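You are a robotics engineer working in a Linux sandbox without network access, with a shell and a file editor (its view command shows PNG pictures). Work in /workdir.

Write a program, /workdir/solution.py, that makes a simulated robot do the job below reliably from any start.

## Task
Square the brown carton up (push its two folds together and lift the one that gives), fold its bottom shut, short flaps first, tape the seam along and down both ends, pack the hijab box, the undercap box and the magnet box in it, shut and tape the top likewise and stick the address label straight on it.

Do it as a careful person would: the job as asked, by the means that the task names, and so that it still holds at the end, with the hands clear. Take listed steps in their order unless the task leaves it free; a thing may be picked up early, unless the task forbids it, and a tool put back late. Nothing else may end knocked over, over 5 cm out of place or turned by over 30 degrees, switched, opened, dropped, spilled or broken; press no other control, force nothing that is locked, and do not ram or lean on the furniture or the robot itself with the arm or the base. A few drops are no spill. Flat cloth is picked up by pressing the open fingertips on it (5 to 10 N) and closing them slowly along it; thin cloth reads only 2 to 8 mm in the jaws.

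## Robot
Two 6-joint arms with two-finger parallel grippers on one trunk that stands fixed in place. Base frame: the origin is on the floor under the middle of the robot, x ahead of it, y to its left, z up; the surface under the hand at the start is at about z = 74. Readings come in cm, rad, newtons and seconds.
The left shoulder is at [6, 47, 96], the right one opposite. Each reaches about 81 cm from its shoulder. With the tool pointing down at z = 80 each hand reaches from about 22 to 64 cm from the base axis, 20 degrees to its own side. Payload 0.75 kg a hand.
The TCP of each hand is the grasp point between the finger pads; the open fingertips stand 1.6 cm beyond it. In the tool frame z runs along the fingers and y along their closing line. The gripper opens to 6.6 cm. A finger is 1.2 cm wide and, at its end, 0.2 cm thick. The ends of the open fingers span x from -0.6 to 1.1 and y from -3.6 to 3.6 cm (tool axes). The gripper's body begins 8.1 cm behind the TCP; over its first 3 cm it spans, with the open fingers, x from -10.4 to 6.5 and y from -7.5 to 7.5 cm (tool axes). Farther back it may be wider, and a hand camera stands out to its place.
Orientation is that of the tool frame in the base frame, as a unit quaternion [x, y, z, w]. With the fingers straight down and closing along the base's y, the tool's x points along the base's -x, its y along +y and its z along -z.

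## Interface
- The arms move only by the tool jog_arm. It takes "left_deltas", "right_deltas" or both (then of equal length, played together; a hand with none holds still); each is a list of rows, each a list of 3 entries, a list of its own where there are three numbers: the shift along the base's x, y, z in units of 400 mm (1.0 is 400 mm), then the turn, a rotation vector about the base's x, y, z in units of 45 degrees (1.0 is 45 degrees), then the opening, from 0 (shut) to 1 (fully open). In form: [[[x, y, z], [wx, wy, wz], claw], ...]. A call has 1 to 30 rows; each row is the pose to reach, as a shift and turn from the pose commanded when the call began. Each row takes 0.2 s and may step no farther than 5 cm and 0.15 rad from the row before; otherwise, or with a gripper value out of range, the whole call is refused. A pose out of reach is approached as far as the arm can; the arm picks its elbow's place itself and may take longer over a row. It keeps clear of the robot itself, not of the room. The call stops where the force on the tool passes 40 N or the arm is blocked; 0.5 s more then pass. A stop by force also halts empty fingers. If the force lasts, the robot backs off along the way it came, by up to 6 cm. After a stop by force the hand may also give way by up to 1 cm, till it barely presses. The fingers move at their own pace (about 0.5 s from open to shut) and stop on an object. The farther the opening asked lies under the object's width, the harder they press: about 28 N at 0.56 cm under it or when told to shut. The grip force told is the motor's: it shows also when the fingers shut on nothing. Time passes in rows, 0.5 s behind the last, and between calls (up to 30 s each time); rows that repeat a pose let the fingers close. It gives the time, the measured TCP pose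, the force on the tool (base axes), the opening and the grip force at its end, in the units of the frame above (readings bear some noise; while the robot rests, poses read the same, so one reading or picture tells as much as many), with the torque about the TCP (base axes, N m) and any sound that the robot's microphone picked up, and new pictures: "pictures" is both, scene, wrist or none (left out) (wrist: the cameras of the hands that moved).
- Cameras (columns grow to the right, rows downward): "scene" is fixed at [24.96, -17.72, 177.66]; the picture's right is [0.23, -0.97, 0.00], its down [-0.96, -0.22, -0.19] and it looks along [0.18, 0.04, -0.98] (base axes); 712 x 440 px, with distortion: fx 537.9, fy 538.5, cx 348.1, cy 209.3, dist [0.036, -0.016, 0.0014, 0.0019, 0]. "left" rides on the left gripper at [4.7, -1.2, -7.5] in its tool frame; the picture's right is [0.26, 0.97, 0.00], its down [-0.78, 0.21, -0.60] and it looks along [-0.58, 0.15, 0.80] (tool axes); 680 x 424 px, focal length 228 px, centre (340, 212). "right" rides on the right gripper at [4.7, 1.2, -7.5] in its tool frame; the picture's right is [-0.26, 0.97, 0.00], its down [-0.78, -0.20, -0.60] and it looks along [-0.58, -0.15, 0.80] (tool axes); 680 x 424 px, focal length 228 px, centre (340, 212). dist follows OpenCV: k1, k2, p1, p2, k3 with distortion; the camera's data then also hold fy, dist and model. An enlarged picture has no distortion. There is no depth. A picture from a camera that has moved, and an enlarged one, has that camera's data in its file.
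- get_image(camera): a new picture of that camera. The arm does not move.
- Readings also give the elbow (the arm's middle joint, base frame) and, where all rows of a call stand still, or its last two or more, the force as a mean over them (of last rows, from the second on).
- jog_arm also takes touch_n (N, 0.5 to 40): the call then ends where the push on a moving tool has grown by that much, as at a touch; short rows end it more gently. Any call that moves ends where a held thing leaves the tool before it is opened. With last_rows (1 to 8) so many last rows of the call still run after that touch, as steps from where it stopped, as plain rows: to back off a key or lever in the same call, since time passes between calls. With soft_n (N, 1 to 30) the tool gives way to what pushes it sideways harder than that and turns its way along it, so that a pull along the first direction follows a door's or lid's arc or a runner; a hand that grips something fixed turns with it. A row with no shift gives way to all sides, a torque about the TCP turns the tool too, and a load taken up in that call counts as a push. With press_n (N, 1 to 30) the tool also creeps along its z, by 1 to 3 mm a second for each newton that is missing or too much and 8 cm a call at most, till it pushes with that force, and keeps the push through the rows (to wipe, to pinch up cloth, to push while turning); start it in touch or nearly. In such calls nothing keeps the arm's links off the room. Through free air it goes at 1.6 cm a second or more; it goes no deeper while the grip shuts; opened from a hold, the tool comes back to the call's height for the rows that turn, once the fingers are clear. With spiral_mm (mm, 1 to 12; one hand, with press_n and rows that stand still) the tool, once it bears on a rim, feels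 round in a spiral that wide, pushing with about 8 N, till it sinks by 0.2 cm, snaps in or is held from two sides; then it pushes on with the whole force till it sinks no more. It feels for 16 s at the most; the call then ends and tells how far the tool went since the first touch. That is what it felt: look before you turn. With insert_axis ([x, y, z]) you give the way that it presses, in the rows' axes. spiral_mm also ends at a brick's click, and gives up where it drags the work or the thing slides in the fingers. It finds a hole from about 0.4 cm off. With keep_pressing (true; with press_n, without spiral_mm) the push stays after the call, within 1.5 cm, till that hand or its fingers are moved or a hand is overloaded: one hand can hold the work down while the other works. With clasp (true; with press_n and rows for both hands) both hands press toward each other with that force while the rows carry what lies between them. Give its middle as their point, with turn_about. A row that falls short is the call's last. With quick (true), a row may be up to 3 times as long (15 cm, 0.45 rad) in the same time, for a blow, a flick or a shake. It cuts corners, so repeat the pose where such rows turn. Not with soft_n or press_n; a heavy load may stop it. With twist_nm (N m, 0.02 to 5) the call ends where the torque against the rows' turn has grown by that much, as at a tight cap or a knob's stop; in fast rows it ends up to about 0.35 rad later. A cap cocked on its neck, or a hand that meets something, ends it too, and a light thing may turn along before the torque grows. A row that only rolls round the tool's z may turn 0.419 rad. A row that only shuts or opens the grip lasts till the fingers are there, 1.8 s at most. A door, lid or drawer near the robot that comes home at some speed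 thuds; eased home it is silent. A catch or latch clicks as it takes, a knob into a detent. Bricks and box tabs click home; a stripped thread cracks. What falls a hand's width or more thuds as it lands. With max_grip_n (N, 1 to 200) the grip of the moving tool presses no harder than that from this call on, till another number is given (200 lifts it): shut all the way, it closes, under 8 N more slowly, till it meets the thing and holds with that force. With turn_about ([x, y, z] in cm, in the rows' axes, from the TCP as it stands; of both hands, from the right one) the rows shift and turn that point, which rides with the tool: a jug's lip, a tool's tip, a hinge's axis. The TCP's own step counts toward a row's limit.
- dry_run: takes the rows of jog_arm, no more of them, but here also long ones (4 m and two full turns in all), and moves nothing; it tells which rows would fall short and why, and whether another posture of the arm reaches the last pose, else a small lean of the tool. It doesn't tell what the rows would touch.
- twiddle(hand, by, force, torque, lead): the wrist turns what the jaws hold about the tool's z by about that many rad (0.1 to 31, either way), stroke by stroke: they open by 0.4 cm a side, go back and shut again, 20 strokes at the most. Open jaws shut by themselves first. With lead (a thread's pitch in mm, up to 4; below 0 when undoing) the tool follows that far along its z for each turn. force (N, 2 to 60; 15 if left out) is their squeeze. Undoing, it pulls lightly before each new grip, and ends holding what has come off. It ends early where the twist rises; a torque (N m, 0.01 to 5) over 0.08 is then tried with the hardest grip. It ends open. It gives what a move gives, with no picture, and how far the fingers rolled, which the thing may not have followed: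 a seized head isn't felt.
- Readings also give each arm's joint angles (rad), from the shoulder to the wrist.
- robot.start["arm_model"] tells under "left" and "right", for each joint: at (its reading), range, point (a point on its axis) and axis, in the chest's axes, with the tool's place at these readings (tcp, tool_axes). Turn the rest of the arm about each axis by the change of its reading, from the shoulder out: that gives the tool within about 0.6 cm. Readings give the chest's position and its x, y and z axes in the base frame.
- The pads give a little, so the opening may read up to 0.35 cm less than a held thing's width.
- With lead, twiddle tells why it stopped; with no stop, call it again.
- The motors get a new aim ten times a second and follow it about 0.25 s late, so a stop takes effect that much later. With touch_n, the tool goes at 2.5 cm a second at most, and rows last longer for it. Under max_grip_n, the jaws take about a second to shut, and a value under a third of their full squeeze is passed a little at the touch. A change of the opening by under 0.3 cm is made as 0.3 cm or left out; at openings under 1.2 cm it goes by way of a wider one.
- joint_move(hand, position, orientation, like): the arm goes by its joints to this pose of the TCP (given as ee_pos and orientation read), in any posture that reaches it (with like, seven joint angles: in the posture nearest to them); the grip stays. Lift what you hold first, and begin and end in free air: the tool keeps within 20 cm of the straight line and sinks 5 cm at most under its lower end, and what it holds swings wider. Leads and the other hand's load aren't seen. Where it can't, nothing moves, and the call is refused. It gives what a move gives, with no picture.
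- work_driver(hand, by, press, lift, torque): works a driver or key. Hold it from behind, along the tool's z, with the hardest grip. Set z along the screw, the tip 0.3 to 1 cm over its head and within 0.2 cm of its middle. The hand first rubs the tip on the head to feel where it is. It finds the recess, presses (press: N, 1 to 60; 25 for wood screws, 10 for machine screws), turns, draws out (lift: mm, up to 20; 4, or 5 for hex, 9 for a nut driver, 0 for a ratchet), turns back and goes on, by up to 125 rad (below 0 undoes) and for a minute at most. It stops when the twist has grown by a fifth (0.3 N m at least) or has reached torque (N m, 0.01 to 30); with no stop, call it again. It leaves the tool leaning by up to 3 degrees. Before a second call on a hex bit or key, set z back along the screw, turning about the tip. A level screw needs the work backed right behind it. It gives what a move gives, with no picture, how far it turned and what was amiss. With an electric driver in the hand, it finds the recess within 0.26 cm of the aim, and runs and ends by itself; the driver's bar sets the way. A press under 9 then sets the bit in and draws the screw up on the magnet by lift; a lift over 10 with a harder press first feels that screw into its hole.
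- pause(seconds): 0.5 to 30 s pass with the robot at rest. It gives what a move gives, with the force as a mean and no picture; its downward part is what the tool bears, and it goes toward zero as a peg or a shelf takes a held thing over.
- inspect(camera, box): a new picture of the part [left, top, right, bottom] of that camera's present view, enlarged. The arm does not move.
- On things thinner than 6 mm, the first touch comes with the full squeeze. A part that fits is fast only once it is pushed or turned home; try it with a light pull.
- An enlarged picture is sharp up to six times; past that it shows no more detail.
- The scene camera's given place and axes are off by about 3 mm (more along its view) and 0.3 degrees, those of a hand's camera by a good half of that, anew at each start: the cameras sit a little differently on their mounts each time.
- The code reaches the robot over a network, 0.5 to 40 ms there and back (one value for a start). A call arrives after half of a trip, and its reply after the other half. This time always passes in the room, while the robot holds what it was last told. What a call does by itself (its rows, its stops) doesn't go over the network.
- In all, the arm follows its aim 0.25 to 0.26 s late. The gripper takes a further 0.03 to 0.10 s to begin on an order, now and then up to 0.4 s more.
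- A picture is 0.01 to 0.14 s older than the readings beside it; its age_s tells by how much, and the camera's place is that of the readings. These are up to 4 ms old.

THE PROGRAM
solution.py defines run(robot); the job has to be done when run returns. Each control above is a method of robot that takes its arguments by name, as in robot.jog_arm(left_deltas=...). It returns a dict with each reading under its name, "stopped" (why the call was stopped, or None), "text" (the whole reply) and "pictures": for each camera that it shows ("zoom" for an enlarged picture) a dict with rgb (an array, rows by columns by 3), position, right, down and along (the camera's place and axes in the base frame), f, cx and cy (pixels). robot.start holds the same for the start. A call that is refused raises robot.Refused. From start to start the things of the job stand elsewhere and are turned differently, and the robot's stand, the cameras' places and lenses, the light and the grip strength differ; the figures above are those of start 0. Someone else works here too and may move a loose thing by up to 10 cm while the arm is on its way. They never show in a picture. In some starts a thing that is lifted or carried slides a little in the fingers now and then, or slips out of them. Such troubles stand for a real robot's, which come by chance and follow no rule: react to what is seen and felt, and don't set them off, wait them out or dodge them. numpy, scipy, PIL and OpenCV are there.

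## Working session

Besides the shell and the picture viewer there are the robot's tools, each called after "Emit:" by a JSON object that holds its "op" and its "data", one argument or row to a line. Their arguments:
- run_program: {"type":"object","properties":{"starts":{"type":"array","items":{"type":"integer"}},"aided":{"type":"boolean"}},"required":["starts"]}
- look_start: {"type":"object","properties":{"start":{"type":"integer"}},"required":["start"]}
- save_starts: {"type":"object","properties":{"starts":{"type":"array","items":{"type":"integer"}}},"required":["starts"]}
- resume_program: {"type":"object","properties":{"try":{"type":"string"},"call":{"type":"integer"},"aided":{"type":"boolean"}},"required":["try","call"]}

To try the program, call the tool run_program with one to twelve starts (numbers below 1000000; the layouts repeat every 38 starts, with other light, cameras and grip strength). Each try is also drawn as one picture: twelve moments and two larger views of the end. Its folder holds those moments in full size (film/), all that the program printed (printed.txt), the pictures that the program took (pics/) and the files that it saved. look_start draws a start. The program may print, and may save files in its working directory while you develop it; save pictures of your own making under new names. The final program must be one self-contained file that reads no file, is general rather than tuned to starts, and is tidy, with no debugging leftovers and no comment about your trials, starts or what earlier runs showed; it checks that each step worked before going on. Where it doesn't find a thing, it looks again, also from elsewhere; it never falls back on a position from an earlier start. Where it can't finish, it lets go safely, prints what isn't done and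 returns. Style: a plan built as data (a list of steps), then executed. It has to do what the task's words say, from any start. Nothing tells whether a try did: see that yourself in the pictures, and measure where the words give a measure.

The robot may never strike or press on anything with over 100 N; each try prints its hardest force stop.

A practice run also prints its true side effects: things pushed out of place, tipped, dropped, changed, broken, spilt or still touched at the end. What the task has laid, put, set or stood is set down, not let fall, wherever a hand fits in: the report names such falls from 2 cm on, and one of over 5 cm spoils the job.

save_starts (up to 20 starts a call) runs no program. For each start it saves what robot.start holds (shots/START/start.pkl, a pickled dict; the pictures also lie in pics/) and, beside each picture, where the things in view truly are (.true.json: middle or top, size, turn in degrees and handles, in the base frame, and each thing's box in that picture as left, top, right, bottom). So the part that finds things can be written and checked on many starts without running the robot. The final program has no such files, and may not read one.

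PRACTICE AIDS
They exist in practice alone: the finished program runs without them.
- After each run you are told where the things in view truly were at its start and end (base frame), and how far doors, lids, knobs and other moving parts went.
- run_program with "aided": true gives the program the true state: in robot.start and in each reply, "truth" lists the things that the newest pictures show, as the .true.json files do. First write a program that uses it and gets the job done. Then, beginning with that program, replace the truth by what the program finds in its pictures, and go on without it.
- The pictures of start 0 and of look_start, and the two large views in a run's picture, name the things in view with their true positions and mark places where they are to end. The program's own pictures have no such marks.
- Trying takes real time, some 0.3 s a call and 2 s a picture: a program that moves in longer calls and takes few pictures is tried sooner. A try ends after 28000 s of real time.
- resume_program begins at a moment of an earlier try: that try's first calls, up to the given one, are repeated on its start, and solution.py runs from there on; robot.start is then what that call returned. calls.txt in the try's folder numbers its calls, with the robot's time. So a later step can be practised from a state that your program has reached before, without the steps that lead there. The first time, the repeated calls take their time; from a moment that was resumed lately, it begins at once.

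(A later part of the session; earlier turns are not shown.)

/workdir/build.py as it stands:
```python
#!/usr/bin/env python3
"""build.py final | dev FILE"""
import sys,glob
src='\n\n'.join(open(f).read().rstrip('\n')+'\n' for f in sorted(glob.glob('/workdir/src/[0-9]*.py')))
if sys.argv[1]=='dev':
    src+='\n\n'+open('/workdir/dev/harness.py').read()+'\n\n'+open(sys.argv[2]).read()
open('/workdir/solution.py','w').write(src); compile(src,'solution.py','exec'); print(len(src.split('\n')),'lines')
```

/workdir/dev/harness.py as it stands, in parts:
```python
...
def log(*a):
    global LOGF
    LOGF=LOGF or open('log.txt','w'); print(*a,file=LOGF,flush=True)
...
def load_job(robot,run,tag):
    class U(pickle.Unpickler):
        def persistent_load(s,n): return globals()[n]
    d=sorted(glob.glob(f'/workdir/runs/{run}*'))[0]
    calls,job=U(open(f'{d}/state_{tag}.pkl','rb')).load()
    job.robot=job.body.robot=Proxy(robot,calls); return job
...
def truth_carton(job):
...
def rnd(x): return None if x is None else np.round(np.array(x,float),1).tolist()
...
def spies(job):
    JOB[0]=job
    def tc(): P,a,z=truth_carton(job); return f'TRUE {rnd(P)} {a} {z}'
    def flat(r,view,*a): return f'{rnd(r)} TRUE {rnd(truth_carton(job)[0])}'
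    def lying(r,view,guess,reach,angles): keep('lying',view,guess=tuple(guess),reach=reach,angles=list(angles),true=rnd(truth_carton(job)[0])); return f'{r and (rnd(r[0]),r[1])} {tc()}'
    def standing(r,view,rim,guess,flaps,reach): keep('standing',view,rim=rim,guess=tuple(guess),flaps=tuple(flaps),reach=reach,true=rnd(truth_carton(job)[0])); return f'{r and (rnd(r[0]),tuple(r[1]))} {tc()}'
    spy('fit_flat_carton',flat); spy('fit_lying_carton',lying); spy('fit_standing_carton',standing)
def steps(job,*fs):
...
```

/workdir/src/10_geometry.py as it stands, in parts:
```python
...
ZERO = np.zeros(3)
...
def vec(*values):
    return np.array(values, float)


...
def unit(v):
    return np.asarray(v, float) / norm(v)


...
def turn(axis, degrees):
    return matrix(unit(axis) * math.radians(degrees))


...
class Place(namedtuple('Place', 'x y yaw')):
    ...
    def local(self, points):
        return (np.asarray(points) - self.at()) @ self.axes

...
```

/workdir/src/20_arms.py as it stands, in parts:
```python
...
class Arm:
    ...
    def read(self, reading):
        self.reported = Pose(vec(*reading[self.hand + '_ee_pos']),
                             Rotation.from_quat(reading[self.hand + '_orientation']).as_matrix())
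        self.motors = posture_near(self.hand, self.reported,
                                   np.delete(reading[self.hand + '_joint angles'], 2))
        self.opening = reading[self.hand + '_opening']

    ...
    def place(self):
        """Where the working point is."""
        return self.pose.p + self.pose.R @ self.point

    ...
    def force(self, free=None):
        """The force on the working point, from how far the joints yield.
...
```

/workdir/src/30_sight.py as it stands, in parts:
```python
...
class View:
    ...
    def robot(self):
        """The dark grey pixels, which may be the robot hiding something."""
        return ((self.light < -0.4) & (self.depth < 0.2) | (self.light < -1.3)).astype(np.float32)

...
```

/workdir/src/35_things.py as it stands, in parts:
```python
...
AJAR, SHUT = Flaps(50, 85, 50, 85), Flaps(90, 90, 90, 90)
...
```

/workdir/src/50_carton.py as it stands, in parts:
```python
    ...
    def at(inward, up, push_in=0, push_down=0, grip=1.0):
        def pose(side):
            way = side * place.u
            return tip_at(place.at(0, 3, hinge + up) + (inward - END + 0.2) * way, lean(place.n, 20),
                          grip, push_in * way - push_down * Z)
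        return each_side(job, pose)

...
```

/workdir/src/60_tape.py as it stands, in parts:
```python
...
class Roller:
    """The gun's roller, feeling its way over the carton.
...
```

```bash
cd /workdir; cat src/70_*.py src/75_*.py src/80_*.py
```

```text
# --------------------------------------------------------------------------------------------
# Making room: the boxes wait where they are out of the way and can be taken to be packed
# --------------------------------------------------------------------------------------------

# How far the fingers are tilted along the box, and how far along it they hold it.
Grasp = namedtuple('Grasp', 'tilt along')
SPREAD = 34


def on_box(box, grasp, place=Place(0, 0, 0)):
    return Pose(place.at(grasp.along, 0, box.size[2] - 0.6), lean(place.u, grasp.tilt), 1)


def packing_grasp(box):
    """The grasp that keeps the hand's camera inside the wall when the box lies across the carton."""
    return Grasp(22, min(3.0, box.size[0] / 2 - 3.2))


def descent_points(pose):
    return np.vstack([outer_points(moved(pose, up * Z)) for up in (0, 5)])


def can_reach(job, pose, without, spare=0.4):
    """Whether the left hand can come down to a pose."""
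    if slack('left', pose) < 3.5:
        return False
    points = descent_points(pose)
    return (job.room.clearance(points, without) > spare and points[:, 2].min() > TABLE + 0.2
            and best_posture('left', [moved(pose, 6 * Z), pose])[1] > -0.03)


def possible_grasps(job, box, place, without):
    """The grasps that take a box from a place, each with the way round that it goes with."""
    far = box.size[0] / 2 - 2.2
    for spare, tilt, along, way in itertools.product((1.0, 0.4), (0, 15, -15, 28, -28, 40), (0, -far, far),
                                                     place.both_ways()):
        if can_reach(job, on_box(box, Grasp(tilt, along), way), without, spare):
            yield Grasp(tilt, along), way


def footprint(box):
    length, width, _ = box.size
    return grid((-length / 2, length / 2), (-width / 2, width / 2), 1, 1.4).reshape(-1, 3)


def drag_plan(job, box):
    """The shut fingers' pose on a box and a shift that brings it to where it can be grasped, or None."""
    start = job.boxes[box]
    home = bearing(SHOULDER['left'] - start.at())
    for length, turned in itertools.product((4, 7, 10, 13), (0, 30, -30, 60, -60, 90, -90, 130, -130)):
        shift = length * heading(home + turned)
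        end = Place(*(start.at() + shift)[:2], start.yaw)
        swept = np.vstack([start.toward(end, share).world(footprint(box)) for share in (0.3, 0.6, 1)])
        if (job.room.clearance(swept, [box.name]) < 0.6 or job.room.elbow_room(swept).min() < 0.5
                or not any(possible_grasps(job, box, end, [box.name]))):
            continue
        for tilt, roll, swing in itertools.product((20, 35, 48), (0, 90, -90), (0, 20, -20)):
            pose = tip_at(start.at(up=box.size[2]), lean(-heading(home + swing), tilt, roll), 0)
            if all(can_reach(job, moved(pose, share * shift), [box.name]) for share in (0, 0.5, 1)):
                return pose, shift
    return None


def open_carton(place):
    return Block(place, 2 * END, 2 * (SIDE + FLAP * sin_cos(SPREAD)[0]), UPRIGHT + FLAP)


def needed_points(job):
    """The low points that the carton and the hands take up until the boxes are packed."""
    points = [standing_points(job, job.standing)]
    if job.rim is None:
        slide = [job.carton.toward(job.squaring, share) for share in np.linspace(0, 1, 6)]
        points += [squaring_points(job, job.squaring)] + [flat_points(place) for place in slide]
    points = np.vstack(points)
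    return points[points[:, 2] < TABLE + 4.8]


class Spots:
    """The places where a box could wait if it were the only one: its own first, then the roomiest."""

    def __init__(self, job, box):
        room, needed = job.room, spatial.cKDTree(needed_points(job)[:, :2])
        hold = on_box(box, packing_grasp(box))
        self.body, self.hand = Place(0, 0, 0).world(footprint(box)), descent_points(hold)
        self.places = np.array(job.boxes[box].both_ways() + list(itertools.product(
            np.arange(26.5, 58), np.arange(6, 42), range(0, 360, 15))))
        self.spare = np.full(len(self.places), 1.0)
        self._need(4.0, [hold.p - WRIST_TO_TCP * hold.R[:, 2]],
                   lambda wrists: ARM_LENGTH - np.linalg.norm(wrists - SHOULDER['left'], axis=-1))
        self._need(0.5, self.body, room.elbow_room)
        self._need(0.7, self.body, partial(room.distances, without=MOVABLE))
        self._need(1.0, self.body, lambda points: needed.query(points[..., :2])[0])
        self._need(1.0, self.hand, partial(block_distance, open_carton(job.standing)))
        self._need(0.5, self.hand, partial(room.distances, without=MOVABLE))
        own = (self.places[:, :2] == job.boxes[box][:2]).all(axis=1)
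        away = np.linalg.norm(self.places[:, :2] - job.standing[:2], axis=1)
        self.places = self.places[np.argsort(-(9 * own + self.spare + away / 100))]

    def _world(self, points):
        (x, y, z), (middle_x, middle_y, yaw) = np.transpose(points), self.places.T[..., None]
        sin, cos = np.sin(np.radians(yaw)), np.cos(np.radians(yaw))
        return np.stack(np.broadcast_arrays(middle_x + x * cos - y * sin, middle_y + x * sin + y * cos, z),
                        axis=-1)

    def _need(self, least, points, distance):
        spare = np.minimum(self.spare, distance(self._world(points)).min(axis=1) - least)
        self.places, self.spare = self.places[spare > 0], spare[spare > 0]

    def clear_of(self, beside, under_hand):
        """Those that keep the box clear of some blocks, and the hand that takes it of others."""
        good = np.ones(len(self.places), bool)
        for blocks, points, least in ((beside, self.body, 1.2), (under_hand, self.hand, 0.7)):
            for block in blocks:
                good &= block_distance(block, self._world(points)).min(axis=1) > least
        return [Place(*place) for place in self.places[good]]


def parking_plan(job, spots, settled):
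    """Moves that bring all boxes to spots where none blocks the hand's way to another, or None.

    settled holds the pose from which each box that already has its spot will be taken.
    """
    for box in [box for box in spots if box not in settled]:
        start, tried, order = job.boxes[box], [], BOXES.index(box)
        grasps = list(itertools.islice(possible_grasps(job, box, start, [box.name]), 6))
        hands = np.vstack([descent_points(settled[other]) for other in BOXES[:order] if other in settled]
                          + [ZERO])
        for goal in spots[box].clear_of(
                [job.room.blocks[other.name] for other in job.boxes if other != box],
                [job.room.blocks[other.name] for other in BOXES[order:] if other in settled]):
            stays, hold = goal.near(start, 0.01, 0.01), on_box(box, packing_grasp(box), goal)
            if len(tried) == 7 or not (stays or grasps):
                break
            if (any(goal.near(place, 4, 35) for place in tried)
                    or block_distance(Block(goal, *box.size), hands).min() < 0.7
                    or best_posture('left', [moved(hold, 6 * Z), hold])[1] < 0.05):
                continue
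            moves = ((box, grasp, way, end) for grasp, way in grasps for end in goal.both_ways()
                     if can_reach(job, on_box(box, grasp, end), [box.name]))
            moves = [] if stays else list(itertools.islice(moves, 1))
            if stays or moves:
                tried.append(goal)
                note_box(job, box, goal)
                rest = parking_plan(job, spots, {**settled, box: hold})
                note_box(job, box, start)
                if rest is not None:
                    return moves + rest
    return [] if len(settled) == len(spots) else None
# --------------------------------------------------------------------------------------------
# Moving and packing the boxes
# --------------------------------------------------------------------------------------------

BOX_WEIGHT, BOX_GRIP = 1.0, 20
FLOOR = 0.35


def holds_box(job, box):
    return abs(job.left.opening - box.size[1] + 0.1) < 0.45


def look_closely(job, box, place):
    """The box's place as the left hand's camera sees it, if it is still about there."""
    seen = fit_box(job.wrist_view(job.left), box, place, 2, 8)
    return seen[0] if seen and seen[0].near(place, 1.6, 8) else None


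def take_box(job, box, grasp, place):
    """Picks a box up. Gives the TCP's pose in the box's axes."""
    body, arm, pose = job.body, job.left, on_box(box, grasp, place)
    body.reach(arm, moved(pose, 7 * Z), pose)
    body.shift(arm, -2.5 * Z)
    body.settle(arm)
    place = look_closely(job, box, place)
    if not place:
        body.shift(arm, 5 * Z)
        raise Trouble(f'the {box.name} is no longer where it was')
    pose = on_box(box, grasp, place)
    body.go(arm, moved(pose, 3 * Z), speed=1)
    body.settle(arm)
    body.go(arm, pose, speed=1)
    if arm.lag()[2] < -0.9:
        body.shift(arm, 7 * Z)
        raise Trouble(f'the fingers do not get round the {box.name}')
    body.go(arm, Pose(grip=0), hold=7, max_grip_n=BOX_GRIP)
    hold = Pose(place.local(arm.pose.p) * (1, 0, 1), on_box(box, grasp).R)
    corners = np.vstack(cuboid(box.size)[1:])
    arm.carry(-hold.p @ hold.R, BOX_WEIGHT, (box.size[2] / 2 * Z - hold.p) @ hold.R, (corners - hold.p) @ hold.R)
    del job.room.blocks[box.name]
    body.shift(arm, 7 * Z, speed=1.2, may_stop=True)
    if not holds_box(job, box):
        raise Trouble(f'the {box.name} does not come up')
    return hold


def hold_now(job, box, hold):
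    """The TCP's pose in the axes of the held box, which may have slid between the fingers."""
    if not holds_box(job, box):
        raise Trouble(f'the {box.name} has slipped out of the fingers')
    (length, width, height), pose = box.size, job.left.pose
    axes, sideways = pose.R @ hold.R.T, turn(X, -90)
    view = job.wrist_view(job.left).seen_from(pose.p + axes @ (height / 2 * Z - hold.p), axes @ sideways.T)
    slid, score = Edges(view, box.colour).fit(cuboid((length, height, width), -width / 2), Place(0, 0, 0), 1.5, 12)
    if score < 0.3:
        return hold
    back = sideways @ slid.axes.T @ sideways.T
    return Pose(back @ (hold.p - vec(slid.x, 0, height / 2 + slid.y)) + height / 2 * Z, back @ hold.R)


def holding_at(hold, base, axes):
    """The pose that gives the held box these axes, with the middle of its base at a point."""
    return Pose(base + axes @ hold.p, axes @ hold.R)


def let_go(job):
    job.left.empty()
    job.body.go(job.left, job.left.pose, Pose(grip=1), hold=4)


def move_box(job, box, grasp, start, goal):
    body, arm = job.body, job.left
    hold = take_box(job, box, grasp, start)
    pose = holding_at(hold, goal.at(), goal.axes)
    body.reach(arm, moved(pose, 7 * Z), pose)
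    pose = holding_at(hold_now(job, box, hold), goal.at(), goal.axes)
    body.go(arm, moved(pose, 5 * Z))
    body.settle(arm)
    body.go(arm, moved(pose, -0.5 * Z), speed=1)
    let_go(job)
    note_box(job, box, goal)
    body.shift(arm, 8 * Z, speed=2)


def drag_box(job, box, pose, shift):
    body, arm = job.body, job.left
    body.reach(arm, moved(pose, 6 * Z), pose, moved(pose, shift))
    body.go(arm, moved(pose, 3 * Z))
    body.settle(arm)
    if look_closely(job, box, job.boxes[box]):
        body.go(arm, pose, pose._replace(push=-5 * Z), speed=1)
        body.go(arm, moved(pose, shift)._replace(push=-5 * Z + 2 * unit(shift)), speed=0.8)
    body.go(arm, Pose(push=ZERO), Pose(arm.goal.p + 7 * Z), speed=2)


def make_room(job):
    """Brings the boxes out of the way of the work on the carton, and within reach to be packed."""
    for _ in range(7):
        find_boxes(job)
        stuck = [box for box, place in job.boxes.items()
                 if not any(possible_grasps(job, box, place, MOVABLE[1:]))]
        drags = [(box, *drag) for box in stuck for drag in [drag_plan(job, box)] if drag]
        if drags:
            drag_box(job, *drags[0])
            continue
        moves = choose_parking(job, [box for box in job.boxes if box not in stuck])
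        for move in moves:
            move_box(job, *move)
        if not stuck:
            return
        if not moves:
            break
    raise Trouble('a box is out of reach')


def choose_parking(job, boxes):
    for job.standing in [job.carton] if job.rim else standing_places(job):
        moves = parking_plan(job, {box: Spots(job, box) for box in boxes}, {})
        if moves is not None:
            return moves
    raise Trouble('there is no room for the boxes beside the carton')


def packing_path(job, box, hold, level):
    """The held box's way down into the middle of the carton, where it lies across it.

    The hand leans as far as it must to reach, so that the box lands on its near lower edge.
    """
    place, half = job.carton, box.size[1] / 2

    def pose(way, up):
        for angle in range(0, 41):
            axes = turn(-place.n, angle) @ way.axes
            edge = place.at(-half + 0.22 * min(max(angle - 17, 0), up * 3), 0, level + up)
            leaning = holding_at(hold, edge + half * turn(-place.n, angle) @ place.u, axes)
            if slack('left', leaning) > 3.6:
                break
        return leaning

    paths = [[pose(way, up) for up in np.linspace(20 - level, 0, 9)]
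             for way in place._replace(yaw=place.yaw - 90).both_ways()]
    paths.sort(key=lambda path: abs(path[-1].R[:, 2] @ place.u))
    return max(paths, key=lambda path: min(-0.02, best_posture('left', path)[1]))


def pack(job, box):
    """Lays a box across the middle of the carton, on the boxes that are in it."""
    body, arm, grasp = job.body, job.left, packing_grasp(box)
    level = FLOOR + sum(other.size[2] for other in BOXES if other not in job.boxes)
    find_carton(job)
    for _ in range(2):
        find_box(job, box)
        ways = [way for way in job.boxes[box].both_ways()
                if can_reach(job, on_box(box, grasp, way), [box.name], 0.1)]
        if ways:
            break
        make_room(job)
    else:
        raise Trouble(f'the hand cannot take the {box.name} to pack it')
    hold = take_box(job, box, grasp, ways[0])
    body.reach(arm, *packing_path(job, box, hold, level))
    path = packing_path(job, box, hold_now(job, box, hold), level)
    body.go(arm, *path[:3], speed=1.5)
    body.settle(arm, times=2)
    body.go(arm, *path[3:], moved(path[-1], -0.4 * Z), speed=0.8)
    let_go(job)
    del job.boxes[box]
    body.go(arm, *path[-2::-1], speed=1.5)
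# --------------------------------------------------------------------------------------------
# The label
# --------------------------------------------------------------------------------------------

LABEL_HOLD = 1.6


def take_label(job):
    """Pinches the label's free end and peels it off its feeder."""
    body, arm = job.body, job.left
    find_label(job)
    label, R = job.label, lean(job.label.u, 68, -90)

    def at(along, up=0.0, grip=None):
        return tip_at(label.at(along - LABEL_SIZE[0] / 2, 0, FEEDER_HEIGHT + up), R, grip)

    body.reach(arm, at(-4, 7, 0.5), at(LABEL_HOLD))
    body.go(arm, at(-2.5))
    body.settle(arm)
    body.go(arm, at(LABEL_HOLD), speed=1)
    body.settle(arm)
    body.go(arm, Pose(grip=0), hold=5, max_grip_n=200)
    body.go(arm, at(LABEL_HOLD, 1.5), at(LABEL_HOLD - 1, 6.5), at(LABEL_HOLD - 8, 13.5), speed=1)
```

```bash
cd /workdir; ls runs/090*/ runs/090*/film; cat runs/090*/printed.txt | tail -30; grep -l -i "roller_true\|gstate" runs/*/solution.py | tail -5; cat dev/load.py
```

```text
runs/090_start22/:
calls.txt
film
film.png
log.txt
pics
printed.txt
solution.py
state_192.pkl
state_fail.pkl

runs/090_start22/film:
00_374s.png
01_375s.png
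02_375s.png
03_396s.png
04_396s.png
05_417s.png
06_417s.png
07_440s.png
08_440s.png
09_463s.png
10_463s.png
11_467s.png
FAILED run_tape Trouble('the tape is not cut')
runs/048_start22/solution.py
runs/049_start22/solution.py
runs/050_start22/solution.py
runs/056_start22/solution.py
runs/058_start22/solution.py
import glob,pickle,json,sys
import numpy as np
np.set_printoptions(precision=2, suppress=True, linewidth=160)
for _f in sorted(glob.glob('/workdir/src/[0-9]*.py')): exec(compile(open(_f).read(),_f,'exec'))
from PIL import Image
sys.path.insert(0,'/workdir/dev')
from layouts import get,things
def start(s): return pickle.load(open(f'/workdir/shots/{s}/start.pkl','rb'))
def pic(f):
    c=json.load(open(f[:-4]+'.json')); c['rgb']=np.array(Image.open(f).convert('RGB')); return c
def draw(im,view,faces,place,col=(0,255,255),k=1):
    p,_=outline(faces,place.local(view.eye),300)
    for u,v in view.project(place.world(p))*k:
        if 0<=u<im.shape[1]-1 and 0<=v<im.shape[0]-1: im[int(v+.5),int(u+.5)]=col
def sheet(ims,cols,size=None,f='/workdir/v/a.png'):
    size=size or ims[0].shape[1::-1]; ims=[cv2.resize(i if i.ndim==3 else np.dstack([i]*3),size,interpolation=cv2.INTER_AREA) for i in ims]
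    ims+=[0*ims[0]]*(-len(ims)%cols); Image.fromarray(np.vstack([np.hstack(ims[i:i+cols]) for i in range(0,len(ims),cols)])).save(f)
def log(*a): print(*a)
def tucked():
    o={}
    for d in sorted(glob.glob('/workdir/runs/06[79]*')+glob.glob('/workdir/runs/070*')):
        o[int(d.split('start')[1])]=sorted(glob.glob(d+'/pics/*scene.png'))[1]
    return o
def ortho(v,pts): return np.dstack([v.sample(v.rgb[...,k].astype(np.float32),pts) for k in range(3)]).astype(np.uint8)[::-1,::-1]
```

```bash
cd /workdir; cat >> dev/harness.py <<'EOF'
def roller_true(job,place,top):
    t=next((t for t in job.robot.newest if t['name']=='red tape gun'),None)
    if not t or not t.get('handles'): return None
    c=vec(*t['centre']); d=unit(c-vec(*t['handles'][0])); n=place.n; w=unit(-n+d*(d@n)); a=turn(w,-10.9)@d; l=np.cross(w,a)
    return rnd(place.local(c+14.2*a-5*l)-top*Z),round(math.degrees(math.asin(a@place.u))),round(math.degrees(math.asin(a@n)))
def trace_roller(job):
    g=Roller.go
    def go(s,point,tilt,push=ZERO):
        g(s,point,tilt,push); h=s.body.heard; job.robot.get_image(camera='scene'); P,ang,_=truth_carton(job)
        P=P or s.place
        log('   go',job.robot.calls,rnd(point),tilt,'fk',rnd(s.at()-s.error),'err',rnd(s.error),'F',rnd(s.force()),'TRUE',roller_true(job,P,s.top),rnd(P),ang.get('fbf'),ang.get('bbf'),ang.get('ftf'),ang.get('btf'),round(s.arm.opening,2))
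    Roller.go=go
EOF
cat > dev/r5.py <<'EOF'
def run(robot):
    job=load_job(robot,'090','192'); spies(job); job.flaps=AJAR
    trace_roller(job); log(rnd(job.carton), job.right.offsets)
    steps(job,run_tape)
    job.robot.get_image(camera='scene'); log(json.dumps(job.robot.newest)[:6000])
EOF
python build.py dev dev/r5.py
```

```text
2331 lines
```

Emit:
{"op": "resume_program", "data": {
  "try": "090_start22",
  "call": 192,
  "aided": true
}}

```text
start 22: the program ran to its end; ended at 466 s after 89 calls; force stops 0; side effects: swap gun is still touched; picture: runs/091_start22/film.png
truly, at the start (base frame, cm): brown carton middle [38.6, -7.2, 74.2], turned -85.0 degrees; hijab box middle [48.9, 30.0, 75.9], turned -92.0 degrees; brown carton inside top [34.2, -7.5, 81.8], turned -85.0 degrees; undercap box middle [47.6, 11.6, 75.7], turned 17.0 degrees; magnet box middle [34.1, 22.8, 75.3], turned -104.0 degrees; address label middle [60.0, 24.3, 81.5], turned -60.0 degrees; rung bracket middle [38.3, 40.5, 76.1], turned -90.0 degrees; brown carton left bottom flap middle [29.9, -4.4, 74.8], turned to 0.0 degrees (shut 90.0, open 0.0); brown carton front bottom flap middle [29.8, -7.9, 74.2], turned to 0.0 degrees (shut 90.0, open 0.0); rung bracket middle [44.1, 40.5, 76.1], turned -86.0 degrees; brown carton left wall middle [38.4, -3.7, 74.8], turned to 2.0 degrees (shut 90.0, open 0.0); rung bracket middle [32.5, 40.5, 76.1], turned -94.0 degrees; rung bracket middle [49.9, 40.5, 76.1], turned -94.0 degrees; brown carton back bottom flap middle [31.0, -22.8, 75.1], turned to 0.0 degrees (shut 90.0, open 0.0); brown carton back wall middle [39.9, -22.1, 75.1], turned to 178.0 degrees (shut 90.0, open 0.0); rung middle [46.5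, 45.7, 75.9], turned 0.0 degrees
truly, at the end (base frame, cm): brown carton middle [31.4, -8.4, 86.6], turned -54.0 degrees; hijab box middle [49.7, 34.2, 75.9], turned -163.0 degrees; brown carton inside top [37.5, -3.8, 91.1], turned -54.0 degrees; undercap box middle [33.8, 34.2, 75.7], turned 47.0 degrees; magnet box middle [34.1, 22.8, 75.3], turned -104.0 degrees; address label middle [60.0, 24.3, 81.5], turned -60.0 degrees; red tape gun middle [27.3, 9.2, 114.2], turned -57.0 degrees; brown carton left bottom flap middle [33.2, 2.1, 91.3], turned to 90.3 degrees (shut 90.0, open 0.0); rung bracket middle [32.5, 40.5, 76.1], turned -94.0 degrees; brown carton left wall middle [30.9, 5.2, 86.6], turned to 89.9 degrees (shut 90.0, open 0.0); brown carton front bottom flap middle [34.4, -6.1, 91.7], turned to 90.3 degrees (shut 90.0, open 0.0); brown carton back bottom flap middle [40.7, -1.5, 91.7], turned to 90.3 degrees (shut 90.0, open 0.0); rung bracket middle [38.3, 40.5, 76.1], turned -90.0 degrees; rung bracket middle [44.1, 40.5, 76.1], turned -86.0 degrees; rung middle [46.5, 45.7, 75.9], turned 0.0 degrees; brown carton back wall middle [43.7, 0.7, 86.6], turned to 90.1 degrees (shut 90.0, open 0.0)
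truly, parts that move: brown carton left bottom flap turns from 90 (shut) to 0 (open) degrees: 0 at the start, 0 to 91.5 on the way, 90.3 at the end; brown carton front bottom flap turns from 90 (shut) to 0 (open) degrees: 0 at the start, 0 to 90.4 on the way, 90.3 at the end; brown carton left wall turns from 90 (shut) to 0 (open) degrees: 2 at the start, 2 to 90 on the way, 89.9 at the end; brown carton back bottom flap turns from 90 (shut) to 0 (open) degrees: 0 at the start, 0 to 90.4 on the way, 90.3 at the end; brown carton back wall turns from 90 (shut) to 0 (open) degrees: 178 at the start, 90 to 178 on the way, 90.1 at the end; brown carton right bottom flap turns from 90 (shut) to 0 (open) degrees: 91.5 at the start, 91.4 to 91.5 on the way, 91.5 at the end; brown carton right wall turns from 90 (shut) to 0 (open) degrees: 90 at the start, 89.8 to 90 on the way, 89.9 at the end; brown carton front top flap turns from 90 (shut) to 0 (open) degrees: -0.8 at the start, -0.8 to 0.5 on the way, 0.5 at the end
FAILED run_tape Trouble('the tape is not cut')
```

```bash
cd /workdir; ./lg 091 230 | grep -v "heard: rip" | cut -c1-230 | head -70; tail -1 runs/091*/log.txt | python -c "
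import sys,json
s=sys.stdin.read()
import re
print(re.findall(r'\"name\": \"[^\"]*\"',s))"
```

```text
/workdir/runs/091_start22
[37.6, -3.7, -54.3] [-0.02  0.01 -0.01  0.03  0.02 -0.  ]
>> run_tape call 192 t=396
   go 205 [13.5, 0.0, -5.0] -25 fk [13.6, -0.1, -5.0] err [0.0, 0.0, 0.0] F [-0.4, 2.4, -0.3] TRUE ([14.0, 1.3, -5.8], -22, 3) [37.3, -4.0, -54.0] 90 90 None 1 2.18
   go 207 [12.5, 0.0, -5.0] -25 fk [12.0, -0.1, -4.9] err [0.0, 0.0, 0.0] F [4.5, 2.4, -0.7] TRUE ([12.5, 1.5, -5.8], -22, 3) [37.3, -4.0, -54.0] 90 90 None 1 2.18
   go 209 [12.5, 0.0, -5.0] -25 fk [11.5, -0.1, -4.9] err [0.8, 0.0, 0.0] F [5.5, 0.1, 1.2] TRUE ([12.5, 1.5, -6.1], -20, 4) [37.3, -4.0, -54.0] 90 90 None 1 2.24
   go 211 [12.5, 0.0, -3.5] -25 fk [11.2, -0.0, -3.6] err [1.1, 0.0, 0.0] F [4.6, 3.9, -1.9] TRUE ([12.7, 1.7, -5.1], -18, 4) [37.3, -3.9, -54.0] 90 90 None 1 2.25
   go 213 [12.5, 0.0, -3.5] -25 fk [10.7, 0.2, -3.3] err [1.8, 0.0, 0.0] F [5.5, 0.8, 0.9] TRUE ([12.5, 1.8, -5.0], -17, 4) [37.3, -3.9, -54.0] 90 90 None 1 2.31
   go 215 [12.5, 0.0, -2.0] -25 fk [10.4, 0.0, -2.2] err [2.1, 0.0, 0.0] F [4.8, 4.5, -2.2] TRUE ([12.6, 1.6, -4.1], -15, 4) [37.3, -3.9, -54.0] 90 90 0 1 2.32
   go 217 [12.5, 0.0, -1.4] -25 fk [9.9, 0.1, -1.5] err [2.7, 0.0, 0.0] F [5.1, 4.8, -1.6] TRUE ([12.6, 1.5, -3.8], -14, 3) [37.3, -3.9, -54.0] 90 90 0 1 2.38
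   go 219 [12.5, 0.0, -0.8] -25 fk [9.9, 0.0, -1.0] err [2.7, 0.0, 0.0] F [4.6, 5.6, -3.0] TRUE ([12.6, 1.5, -3.2], -13, 4) [37.3, -3.9, -54.0] 90 90 0 1 2.37
   go 221 [12.5, 0.0, -0.2] -25 fk [9.7, -0.0, -0.4] err [2.7, 0.0, 0.0] F [4.5, 5.2, -2.7] TRUE ([12.6, 1.7, -2.6], -12, 4) [37.3, -3.9, -54.0] 90 90 0 1 2.38
   go 223 [12.5, 0.0, 0.4] -25 fk [9.8, 0.0, 0.3] err [2.7, 0.0, 0.0] F [4.6, 4.6, -2.4] TRUE ([12.5, 1.6, -1.9], -13, 4) [37.3, -3.9, -54.0] 90 90 0 1 2.38
   go 225 [12.5, 0.0, 1.0] -25 fk [9.7, 0.1, 0.9] err [2.7, 0.0, 0.0] F [4.6, 6.4, -2.7] TRUE ([12.6, 1.5, -1.4], -13, 4) [37.3, -3.9, -54.0] 90 90 0 1 2.38
   go 227 [12.5, 0.0, 1.6] -25 fk [9.8, 0.2, 1.6] err [2.7, 0.0, 0.0] F [4.5, 7.3, -3.0] TRUE ([12.5, 1.6, -0.6], -13, 4) [37.3, -3.9, -54.0] 90 90 0 1 2.38
   go 229 [12.5, 0.0, 2.2] -25 fk [7.5, 0.2, 3.9] err [2.7, 0.0, 0.0] F [3.0, -1.3, 2.6] TRUE ([7.9, 1.8, 2.4], -25, 4) [37.3, -3.9, -54.0] 90 90 0 1 2.27
   go 231 [12.5, 0.0, 2.8] -25 fk [5.7, -0.2, 4.1] err [2.7, 0.0, 0.0] F [-0.9, 1.9, -0.6] TRUE ([6.2, 1.7, 2.8], -27, 3) [37.3, -3.9, -54.0] 90 90 0 1 2.18
   go 233 [9.8, 0.0, 1.2] -25 fk [6.7, -1.1, 2.4] err [4.3, 0.0, -2.9] F [-0.2, -0.1, 2.4] TRUE ([7.2, 0.6, 1.2], -17, 2) [37.3, -3.9, -54.0] 90 90 0 1 2.18
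   !! call 234  heard: snap, rip
   go 235 [9.8, 0.0, 1.2] -25 fk [6.1, -0.1, 2.2] err [4.3, 0.0, -1.5] F [0.1, -1.4, 5.5] TRUE ([6.3, 1.0, 1.2], -21, 1) [37.3, -3.9, -54.0] 90 90 0 1 2.18
   go 237 [8.0, 0.0, 1.2] -15 fk [4.8, -0.1, 2.1] err [4.3, 0.0, -1.3] F [0.3, 0.2, 3.7] TRUE ([5.1, 1.1, 1.2], -9, 2) [37.3, -3.9, -54.0] 90 90 0 1 2.18
   go 239 [8.0, 0.0, 1.2] -15 fk [4.4, 0.6, 2.0] err [4.3, 0.0, -0.6] F [-0.1, 1.7, 5.0] TRUE ([4.7, 1.3, 1.1], -11, 1) [37.3, -3.9, -54.0] 90 90 0 1 2.2
   go 241 [5.5, 0.0, 1.2] 0 fk [2.6, 0.4, 1.8] err [4.3, 0.0, -0.3] F [1.1, 0.1, 5.4] TRUE ([3.1, 0.8, 1.2], 5, 0) [37.3, -3.9, -54.0] 90 90 0 1 2.18
   go 243 [3.0, 0.0, 1.2] 10 fk [0.2, 0.0, 1.5] err [4.3, 0.0, -0.2] F [1.0, 0.1, 5.7] TRUE ([0.9, 0.7, 1.1], 16, 1) [37.3, -3.9, -54.0] 90 90 0 1 2.18
   go 249 [0.0, 0.0, 1.2] 25 fk [-3.0, -0.3, 1.2] err [4.3, 0.0, -0.1] F [1.4, -1.7, 5.6] TRUE ([-2.3, 0.4, 1.1], 31, 0) [37.3, -3.9, -54.0] 90 90 None 1 2.18
   go 251 [-3.0, 0.0, 1.2] 40 fk [-6.4, -0.4, 0.9] err [4.3, 0.0, 0.0] F [1.5, -2.0, 5.4] TRUE ([-5.5, 0.5, 1.0], 45, 0) [37.3, -3.8, -54.0] 90 90 None 2 2.18
   go 253 [-6.0, 0.0, 1.2] 52 fk [-9.4, -0.0, 0.5] err [4.3, 0.0, 0.3] F [1.8, -2.0, 5.5] TRUE ([-8.4, 0.8, 1.2], 58, 0) [37.3, -3.8, -54.0] 90 90 None 2 2.18
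   go 255 [-8.5, 0.0, 1.2] 56 fk [-11.9, -0.1, -0.0] err [4.3, 0.0, 0.6] F [1.9, -2.1, 5.3] TRUE ([-10.6, 0.6, 1.2], 64, -1) [37.3, -3.8, -54.0] 90 90 None 2 2.23
   go 257 [-9.1, 0.0, 1.2] 56 fk [-14.1, -0.7, -3.0] err [4.3, 0.0, 1.0] F [-0.7, 1.0, 2.0] TRUE ([-13.4, 0.1, -2.6], 55, -2) [37.4, -3.8, -54.0] 90 90 None 2 2.18
   go 259 [-12.5, 0.0, -1.5] 56 fk [-12.7, 1.4, -1.5] err [1.6, 0.0, 1.7] F [-5.6, 0.9, 1.7] TRUE ([-12.5, 0.9, -1.5], 61, 0) [37.5, -3.8, -54.0] 90 90 None 2 2.23
   go 261 [-12.5, 0.0, -3.3] 56 fk [-12.2, 0.7, -3.2] err [1.4, 0.0, 1.7] F [-5.2, 0.4, 1.9] TRUE ([-12.6, 0.4, -3.9], 59, 0) [37.5, -3.8, -54.0] 90 90 None 2 2.28
   go 263 [-12.5, 0.0, -5.0] 56 fk [-11.7, 0.3, -5.1] err [1.0, 0.0, 1.7] F [-5.8, 1.2, 1.5] TRUE ([-12.6, -0.2, -6.4], 56, 0) [37.5, -3.8, -54.0] 90 90 None 2 2.32
   go 265 [-12.5, 0.0, -5.0] 50 fk [-11.4, 0.2, -5.8] err [0.8, 0.0, 1.7] F [-5.6, 1.1, 1.4] TRUE ([-12.5, -0.2, -7.2], 50, 0) [37.5, -3.8, -54.0] 90 90 None 2 2.34
   go 267 [-12.5, 0.0, -5.0] 43 fk [-11.2, 0.2, -5.8] err [0.6, 0.0, 1.7] F [-5.4, 0.5, 2.1] TRUE ([-12.4, -0.2, -6.9], 44, 0) [37.5, -3.8, -54.0] 90 90 None 2 2.35
   go 269 [-12.5, 0.0, -5.0] 36 fk [-11.1, 0.1, -5.1] err [0.2, 0.0, 1.7] F [-5.5, -1.4, 4.3] TRUE ([-12.7, -0.6, -6.2], 37, 0) [37.6, -3.9, -54.0] 90 90 None 3 2.37
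   go 271 [-12.5, 0.0, -5.0] 29 fk [-11.4, -0.1, -4.6] err [-0.1, 0.0, 1.7] F [-6.0, -2.7, 6.1] TRUE ([-13.1, -1.0, -5.6], 30, 0) [37.6, -3.9, -54.0] 90 90 None 3 2.37
   go 273 [-12.5, 0.0, -5.0] 22 fk [-11.8, 0.0, -4.3] err [-0.1, 0.0, 1.7] F [-6.6, -2.4, 7.2] TRUE ([-13.8, -1.3, -5.1], 21, 0) [37.6, -3.9, -54.0] 90 90 None 3 2.37
   go 275 [-12.5, 0.0, -5.0] 22 fk [-13.3, -0.7, -5.6] err [0.3, 0.0, 1.7] F [-1.4, -1.3, 5.0] TRUE ([-15.4, -1.4, -6.4], 19, -1) [37.6, -4.0, -54.0] 90 90 None 3 2.37
   go 277 [-15.0, 0.0, -5.0] 22 fk [-14.5, -0.5, -6.1] err [0.3, 0.0, 1.7] F [-0.7, 1.3, 2.2] TRUE ([-16.6, -1.4, -6.9], 19, -2) [37.6, -4.0, -54.0] 90 90 None 3 2.37
   !! call 278  heard: snap
Traceback (most recent call last):
  File "solution.py", line 2280, in steps
    try: f(job)
         ~^^^^^
  File "solution.py", line 1856, in run_tape
    raise Trouble('the tape is not cut')
<run_path>.Trouble: the tape is not cut

[{"name": "brown carton", "centre": [31.4, -8.4, 86.6], "size": [22.0, 10.1, 0.4], "yaw": -54.0, "tilt": 90, "foot_top_z": [81.6, 91.7]}, {"name": "hijab box", "centre": [49.7, 34.2, 75.9], "size": [13.5, 5.5, 3.8], "yaw": -163.0,
['"name": "brown carton"', '"name": "hijab box"', '"name": "brown carton inside"', '"name": "undercap box"', '"name": "magnet box"', '"name": "address label"', '"name": "red tape gun"', '"name": "brown carton left bottom flap"', '"name": "rung bracket"', '"name": "brown carton left wall"', '"name": "brown carton front bottom flap"', '"name": "brown carton back bottom flap"', '"name": "rung bracket"', '"name": "rung bracket"', '"name": "rung"', '"name": "brown carton back wall"']
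```

```bash
cd /workdir; grep -n "def run" -A60 runs/058_start22/solution.py | tail -80 | cut -c1-260; cat runs/058_start22/printed.txt | cut -c1-220 | tail -50; ls dev; cat notes* 2>/dev/null | head -50
```

```text
3:def run(robot):
4-    robot.start.update(robot.pause(seconds=.5))
5-    b=Bot(robot); b.load('/workdir/runs/056_start22/state.pkl'); zt=91.85; H=flipped(7,-3.4); armed(b,H)
6-    c,u=V(40.1,-9.6,74),hd(-53.5); n=np.cross(Z,u); off=V(1,.6,-.3); M=np.array([u,n,Z])
7-    hold1(b,c,u,zt,-7.5,12); print(feel(b,'left','read',1),feel(b,'left','defl',1))
8-    def W(s,z,be,fu=0,fz=0): return (c+(s-off[0])*u-off[1]*n+(zt-74+z-off[2])*Z,use_frame(u,be),fu*u+fz*Z)
9-    def mv(*w):
10-        carry(b,H,[W(*w)],speed=1.2,turn=.06,hold=3); a=feel(b,'right','read',1); d=feel(b,'right','defl',1)
11-        print(w,local(c,u,zt,roller_now(b,H)),(M@a[0]).round(1),a[1].round(0),(M@d[0]).round(1),d[1].round(0),b.qm('right')[3:].round(1),extra(b.last))
12-    for w in[(17,4,-20),(17,4,20),(17,4,-10),(17,-2,-45),(17,-5.5,-45),(15,-5.5,-45),(13,-5.5,-45),(12.5,-5.5,-45,-2),(12.5,-5.5,-45,-4),(12.5,-5.5,-45,-6),(12.5,-5.5,-45,-8),(12.5,-4,-45,-8),(12.5,-2.5,-45,-8),(12.5,-1.5,-45,-8),(12.5,-1,-45,-8),(12.5,-.5,
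13-    gstate(b,H,zt)
14-    b.save(); pickle.dump(LOG,open('log.pkl','wb'))
   posture left [ 1.1  0.1  1.7 -0.2  0.6  0.3] m0.83 w0.31 s16
t=246 l p=[35.3 -2.4 93.6] e=[-0.3 -0.2 -0.6] eR=[-0.  1.  0.] F=[ 0.  0. 24.] op=6.59 
(array([ 1.64, -0.55, 25.91]), array([ 14.73, 327.01, 206.76, -21.34,   6.55,  -7.64])) (array([-4.19,  7.47, 15.59]), array([   1.83,  137.95, -105.11,   -2.2 ,    3.57,  -14.12]))
(17, 4, -20) [15.7 -0.3  4.2] [3.8 0.5 4.7] [ -2. 214. 179.   3. 117.  15.] [0.2 2.9 0. ] [ -2. 327.  91.   0. -13.  -1.] [-1.1 -0.6  1.3] 
(17, 4, 20) [15.8 -0.4  4.1] [ 0.9  2.2 -2.3] [ -7. -81. -51.   9.  -1.  -2.] [-0.1  1.   0.8] [ 18. 368.  -9.   5.   5.  -8.] [-0.2 -0.3 -0.2] 
(17, 4, -10) [15.8 -0.5  4. ] [-2.8 -1.  -3.5] [   2.  -57. -137.   -6.  -69.   -6.] [0.2 1.8 0.6] [ -3. 195. 209.   1.  -4.  -0.] [-1.1 -0.5  1.2] 
(17, -2, -45) [16.2 -0.2 -1.2] [-3.3 -1.6 -0.3] [   0.  -38. -141.    1. -115.  -16.] [0.6 0.4 1.2] [ -1. 194. 121.   1. -38.  -5.] [-1.  -0.9  1.5] 
(17, -5.5, -45) [16.2 -0.2 -4.8] [1.2 2.3 1.1] [ -0.  10.  -9.  -1. -82. -11.] [0.6 0.5 1.1] [ -0. 118.  68.   0. -22.  -3.] [-0.9 -1.   1.4] 
(15, -5.5, -45) [14.  -0.2 -5.5] [ 2.9  1.  -0.3] [ -1. 254. 215.   4. 203.  27.] [ 0.1  2.3 -0.1] [ -1. 641. 106.  -1. -62.  -8.] [-0.8 -1.   1.3] 
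(13, -5.5, -45) [12.1 -0.2 -5.3] [3.1 1.  0.6] [ -1. 283. 277.   6. 205.  27.] [0.2 1.  0.6] [ -1. 615. -42.  -1. -47.  -5.] [-0.8 -1.   1.3] 
(12.5, -5.5, -45, -2) [10.7 -0.4 -5.2] [ 2.7  2.8 -0.4] [ -0. 198. 203.   5. 190.  25.] [0.7 0.4 0.7] [  -1.  509. -136.   -1.  -15.   -1.] [-0.8 -1.   1.3] 
(12.5, -5.5, -45, -4) [10.7 -0.5 -5.3] [6.1 2.  0. ] [ -0. 122. 172.   5. 172.  22.] [2.7 0.9 0.3] [ -1. 466.  -7.  -1. -32.  -4.] [-0.8 -1.   1.3] 
(12.5, -5.5, -45, -6) [10.5 -0.6 -5.3] [8.1 1.4 0.7] [ -0. 169. 256.   6. 198.  25.] [4.7 0.1 0.4] [ -1. 407.  31.  -1. -57.  -7.] [-0.8 -1.   1.3] 
(12.5, -5.5, -45, -8) [10.3 -0.9 -5.5] [9.4 1.9 0.1] [ -0. 125. 234.   5. 180.  23.] [ 6.7 -1.3  0.6] [ -1. 324.  59.  -2. -75.  -9.] [-0.8 -1.   1.3] 
(12.5, -4, -45, -8) [10.  -1.  -4.4] [ 5.3 -2.5 -2.4] [ -0.  91.  27.   2. 122.  16.] [ 6.1 -1.2 -0.1] [  -1.  483.   44.   -2. -111.  -14.] [-0.9 -1.   1.3] 
(12.5, -2.5, -45, -8) [10.  -0.8 -2.7] [ 7.3 -3.6 -1.1] [ -0. 202.  84.   2. 155.  21.] [ 5.6  0.5 -0.8] [ -1. 347. 138.  -1. -94. -12.] [-0.9 -0.9  1.3] heard: rip
(12.5, -1.5, -45, -8) [ 9.9 -0.7 -1.5] [ 7.3 -2.7 -1.3] [ -0. 194.  41.   1. 164.  22.] [ 5.4  0.3 -0.5] [ -1. 363.  31.  -0. -88. -12.] [-0.9 -0.9  1.4] heard: rip
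(12.5, -1, -45, -8) [ 9.9 -0.7 -1.2] [ 7.6 -3.8 -0.9] [ -1. 228.  88.   1. 161.  22.] [ 5.3  1.  -1. ] [  -1.  402.  111.    0. -100.  -13.] [-0.9 -0.9  1.4] 
(12.5, -0.5, -45, -8) [ 9.9 -0.7 -0.7] [ 7.2 -4.  -1.4] [ -1. 225.  96.   0. 162.  22.] [ 5.3  0.7 -0.9] [  -1.  437.   47.    0. -104.  -14.] [-0.9 -0.9  1.4] 
(12.5, 0, -45, -8) [ 9.9 -0.6 -0.1] [ 7.  -3.7 -1.6] [ -0. 171.  62.  -0. 142.  20.] [ 5.1  1.7 -1.1] [ -1. 360. 146.   1. -85. -11.] [-0.9 -0.9  1.4] heard: rip
(12.5, 0.5, -45, -8) [ 9.9 -0.6  0.5] [ 6.8 -3.9 -1.6] [ -1. 202.  88.  -1. 152.  22.] [ 5.   2.2 -1.3] [ -1. 216. 195.   1. -70. -10.] [-0.9 -0.9  1.4] 
(12.5, 1, -45, -8) [ 8.9 -0.4  2.1] [ 5.7 -1.  -0.2] [ -0.  59. -26.  -3. 139.  21.] [ 3.7 -0.2  0.9] [ -1. 330.  -7.   1. -23.  -3.] [-0.9 -0.9  1.5] 
 fk [ 9.6 -0.3  2.1] true [11.9  1.   0.6] beta -44 0 F [  8.  -3. -10.] c [39.7 -9. ] -54 [91, 85, 0] 
__pycache__
crop.py
fr.py
fr2.py
harness.py
kin.py
layouts.py
lib0.py
lib1.py
load.py
mont.py
r1.py
r2.py
r3.py
r4.py
r5.py
st.py
t1.py
t10.py
t11.py
t12.py
t13.py
t14.py
t15.py
t16.py
t17.py
t18.py
t19.py
t2.py
t20.py
t21.py
t22.py
t23.py
t24.py
t25.py
t26.py
t27.py
t28.py
t29.py
t3.py
t30.py
t31.py
t32.py
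t4.py
t40.py
t41.py
t42.py
t43.py
t5.py
t6.py
t7.py
t8.py
views.py
vis0.py
x_flap.py
x_gun.py
x_open.py
x_pack.py
x_tape.py
x_work.py
```

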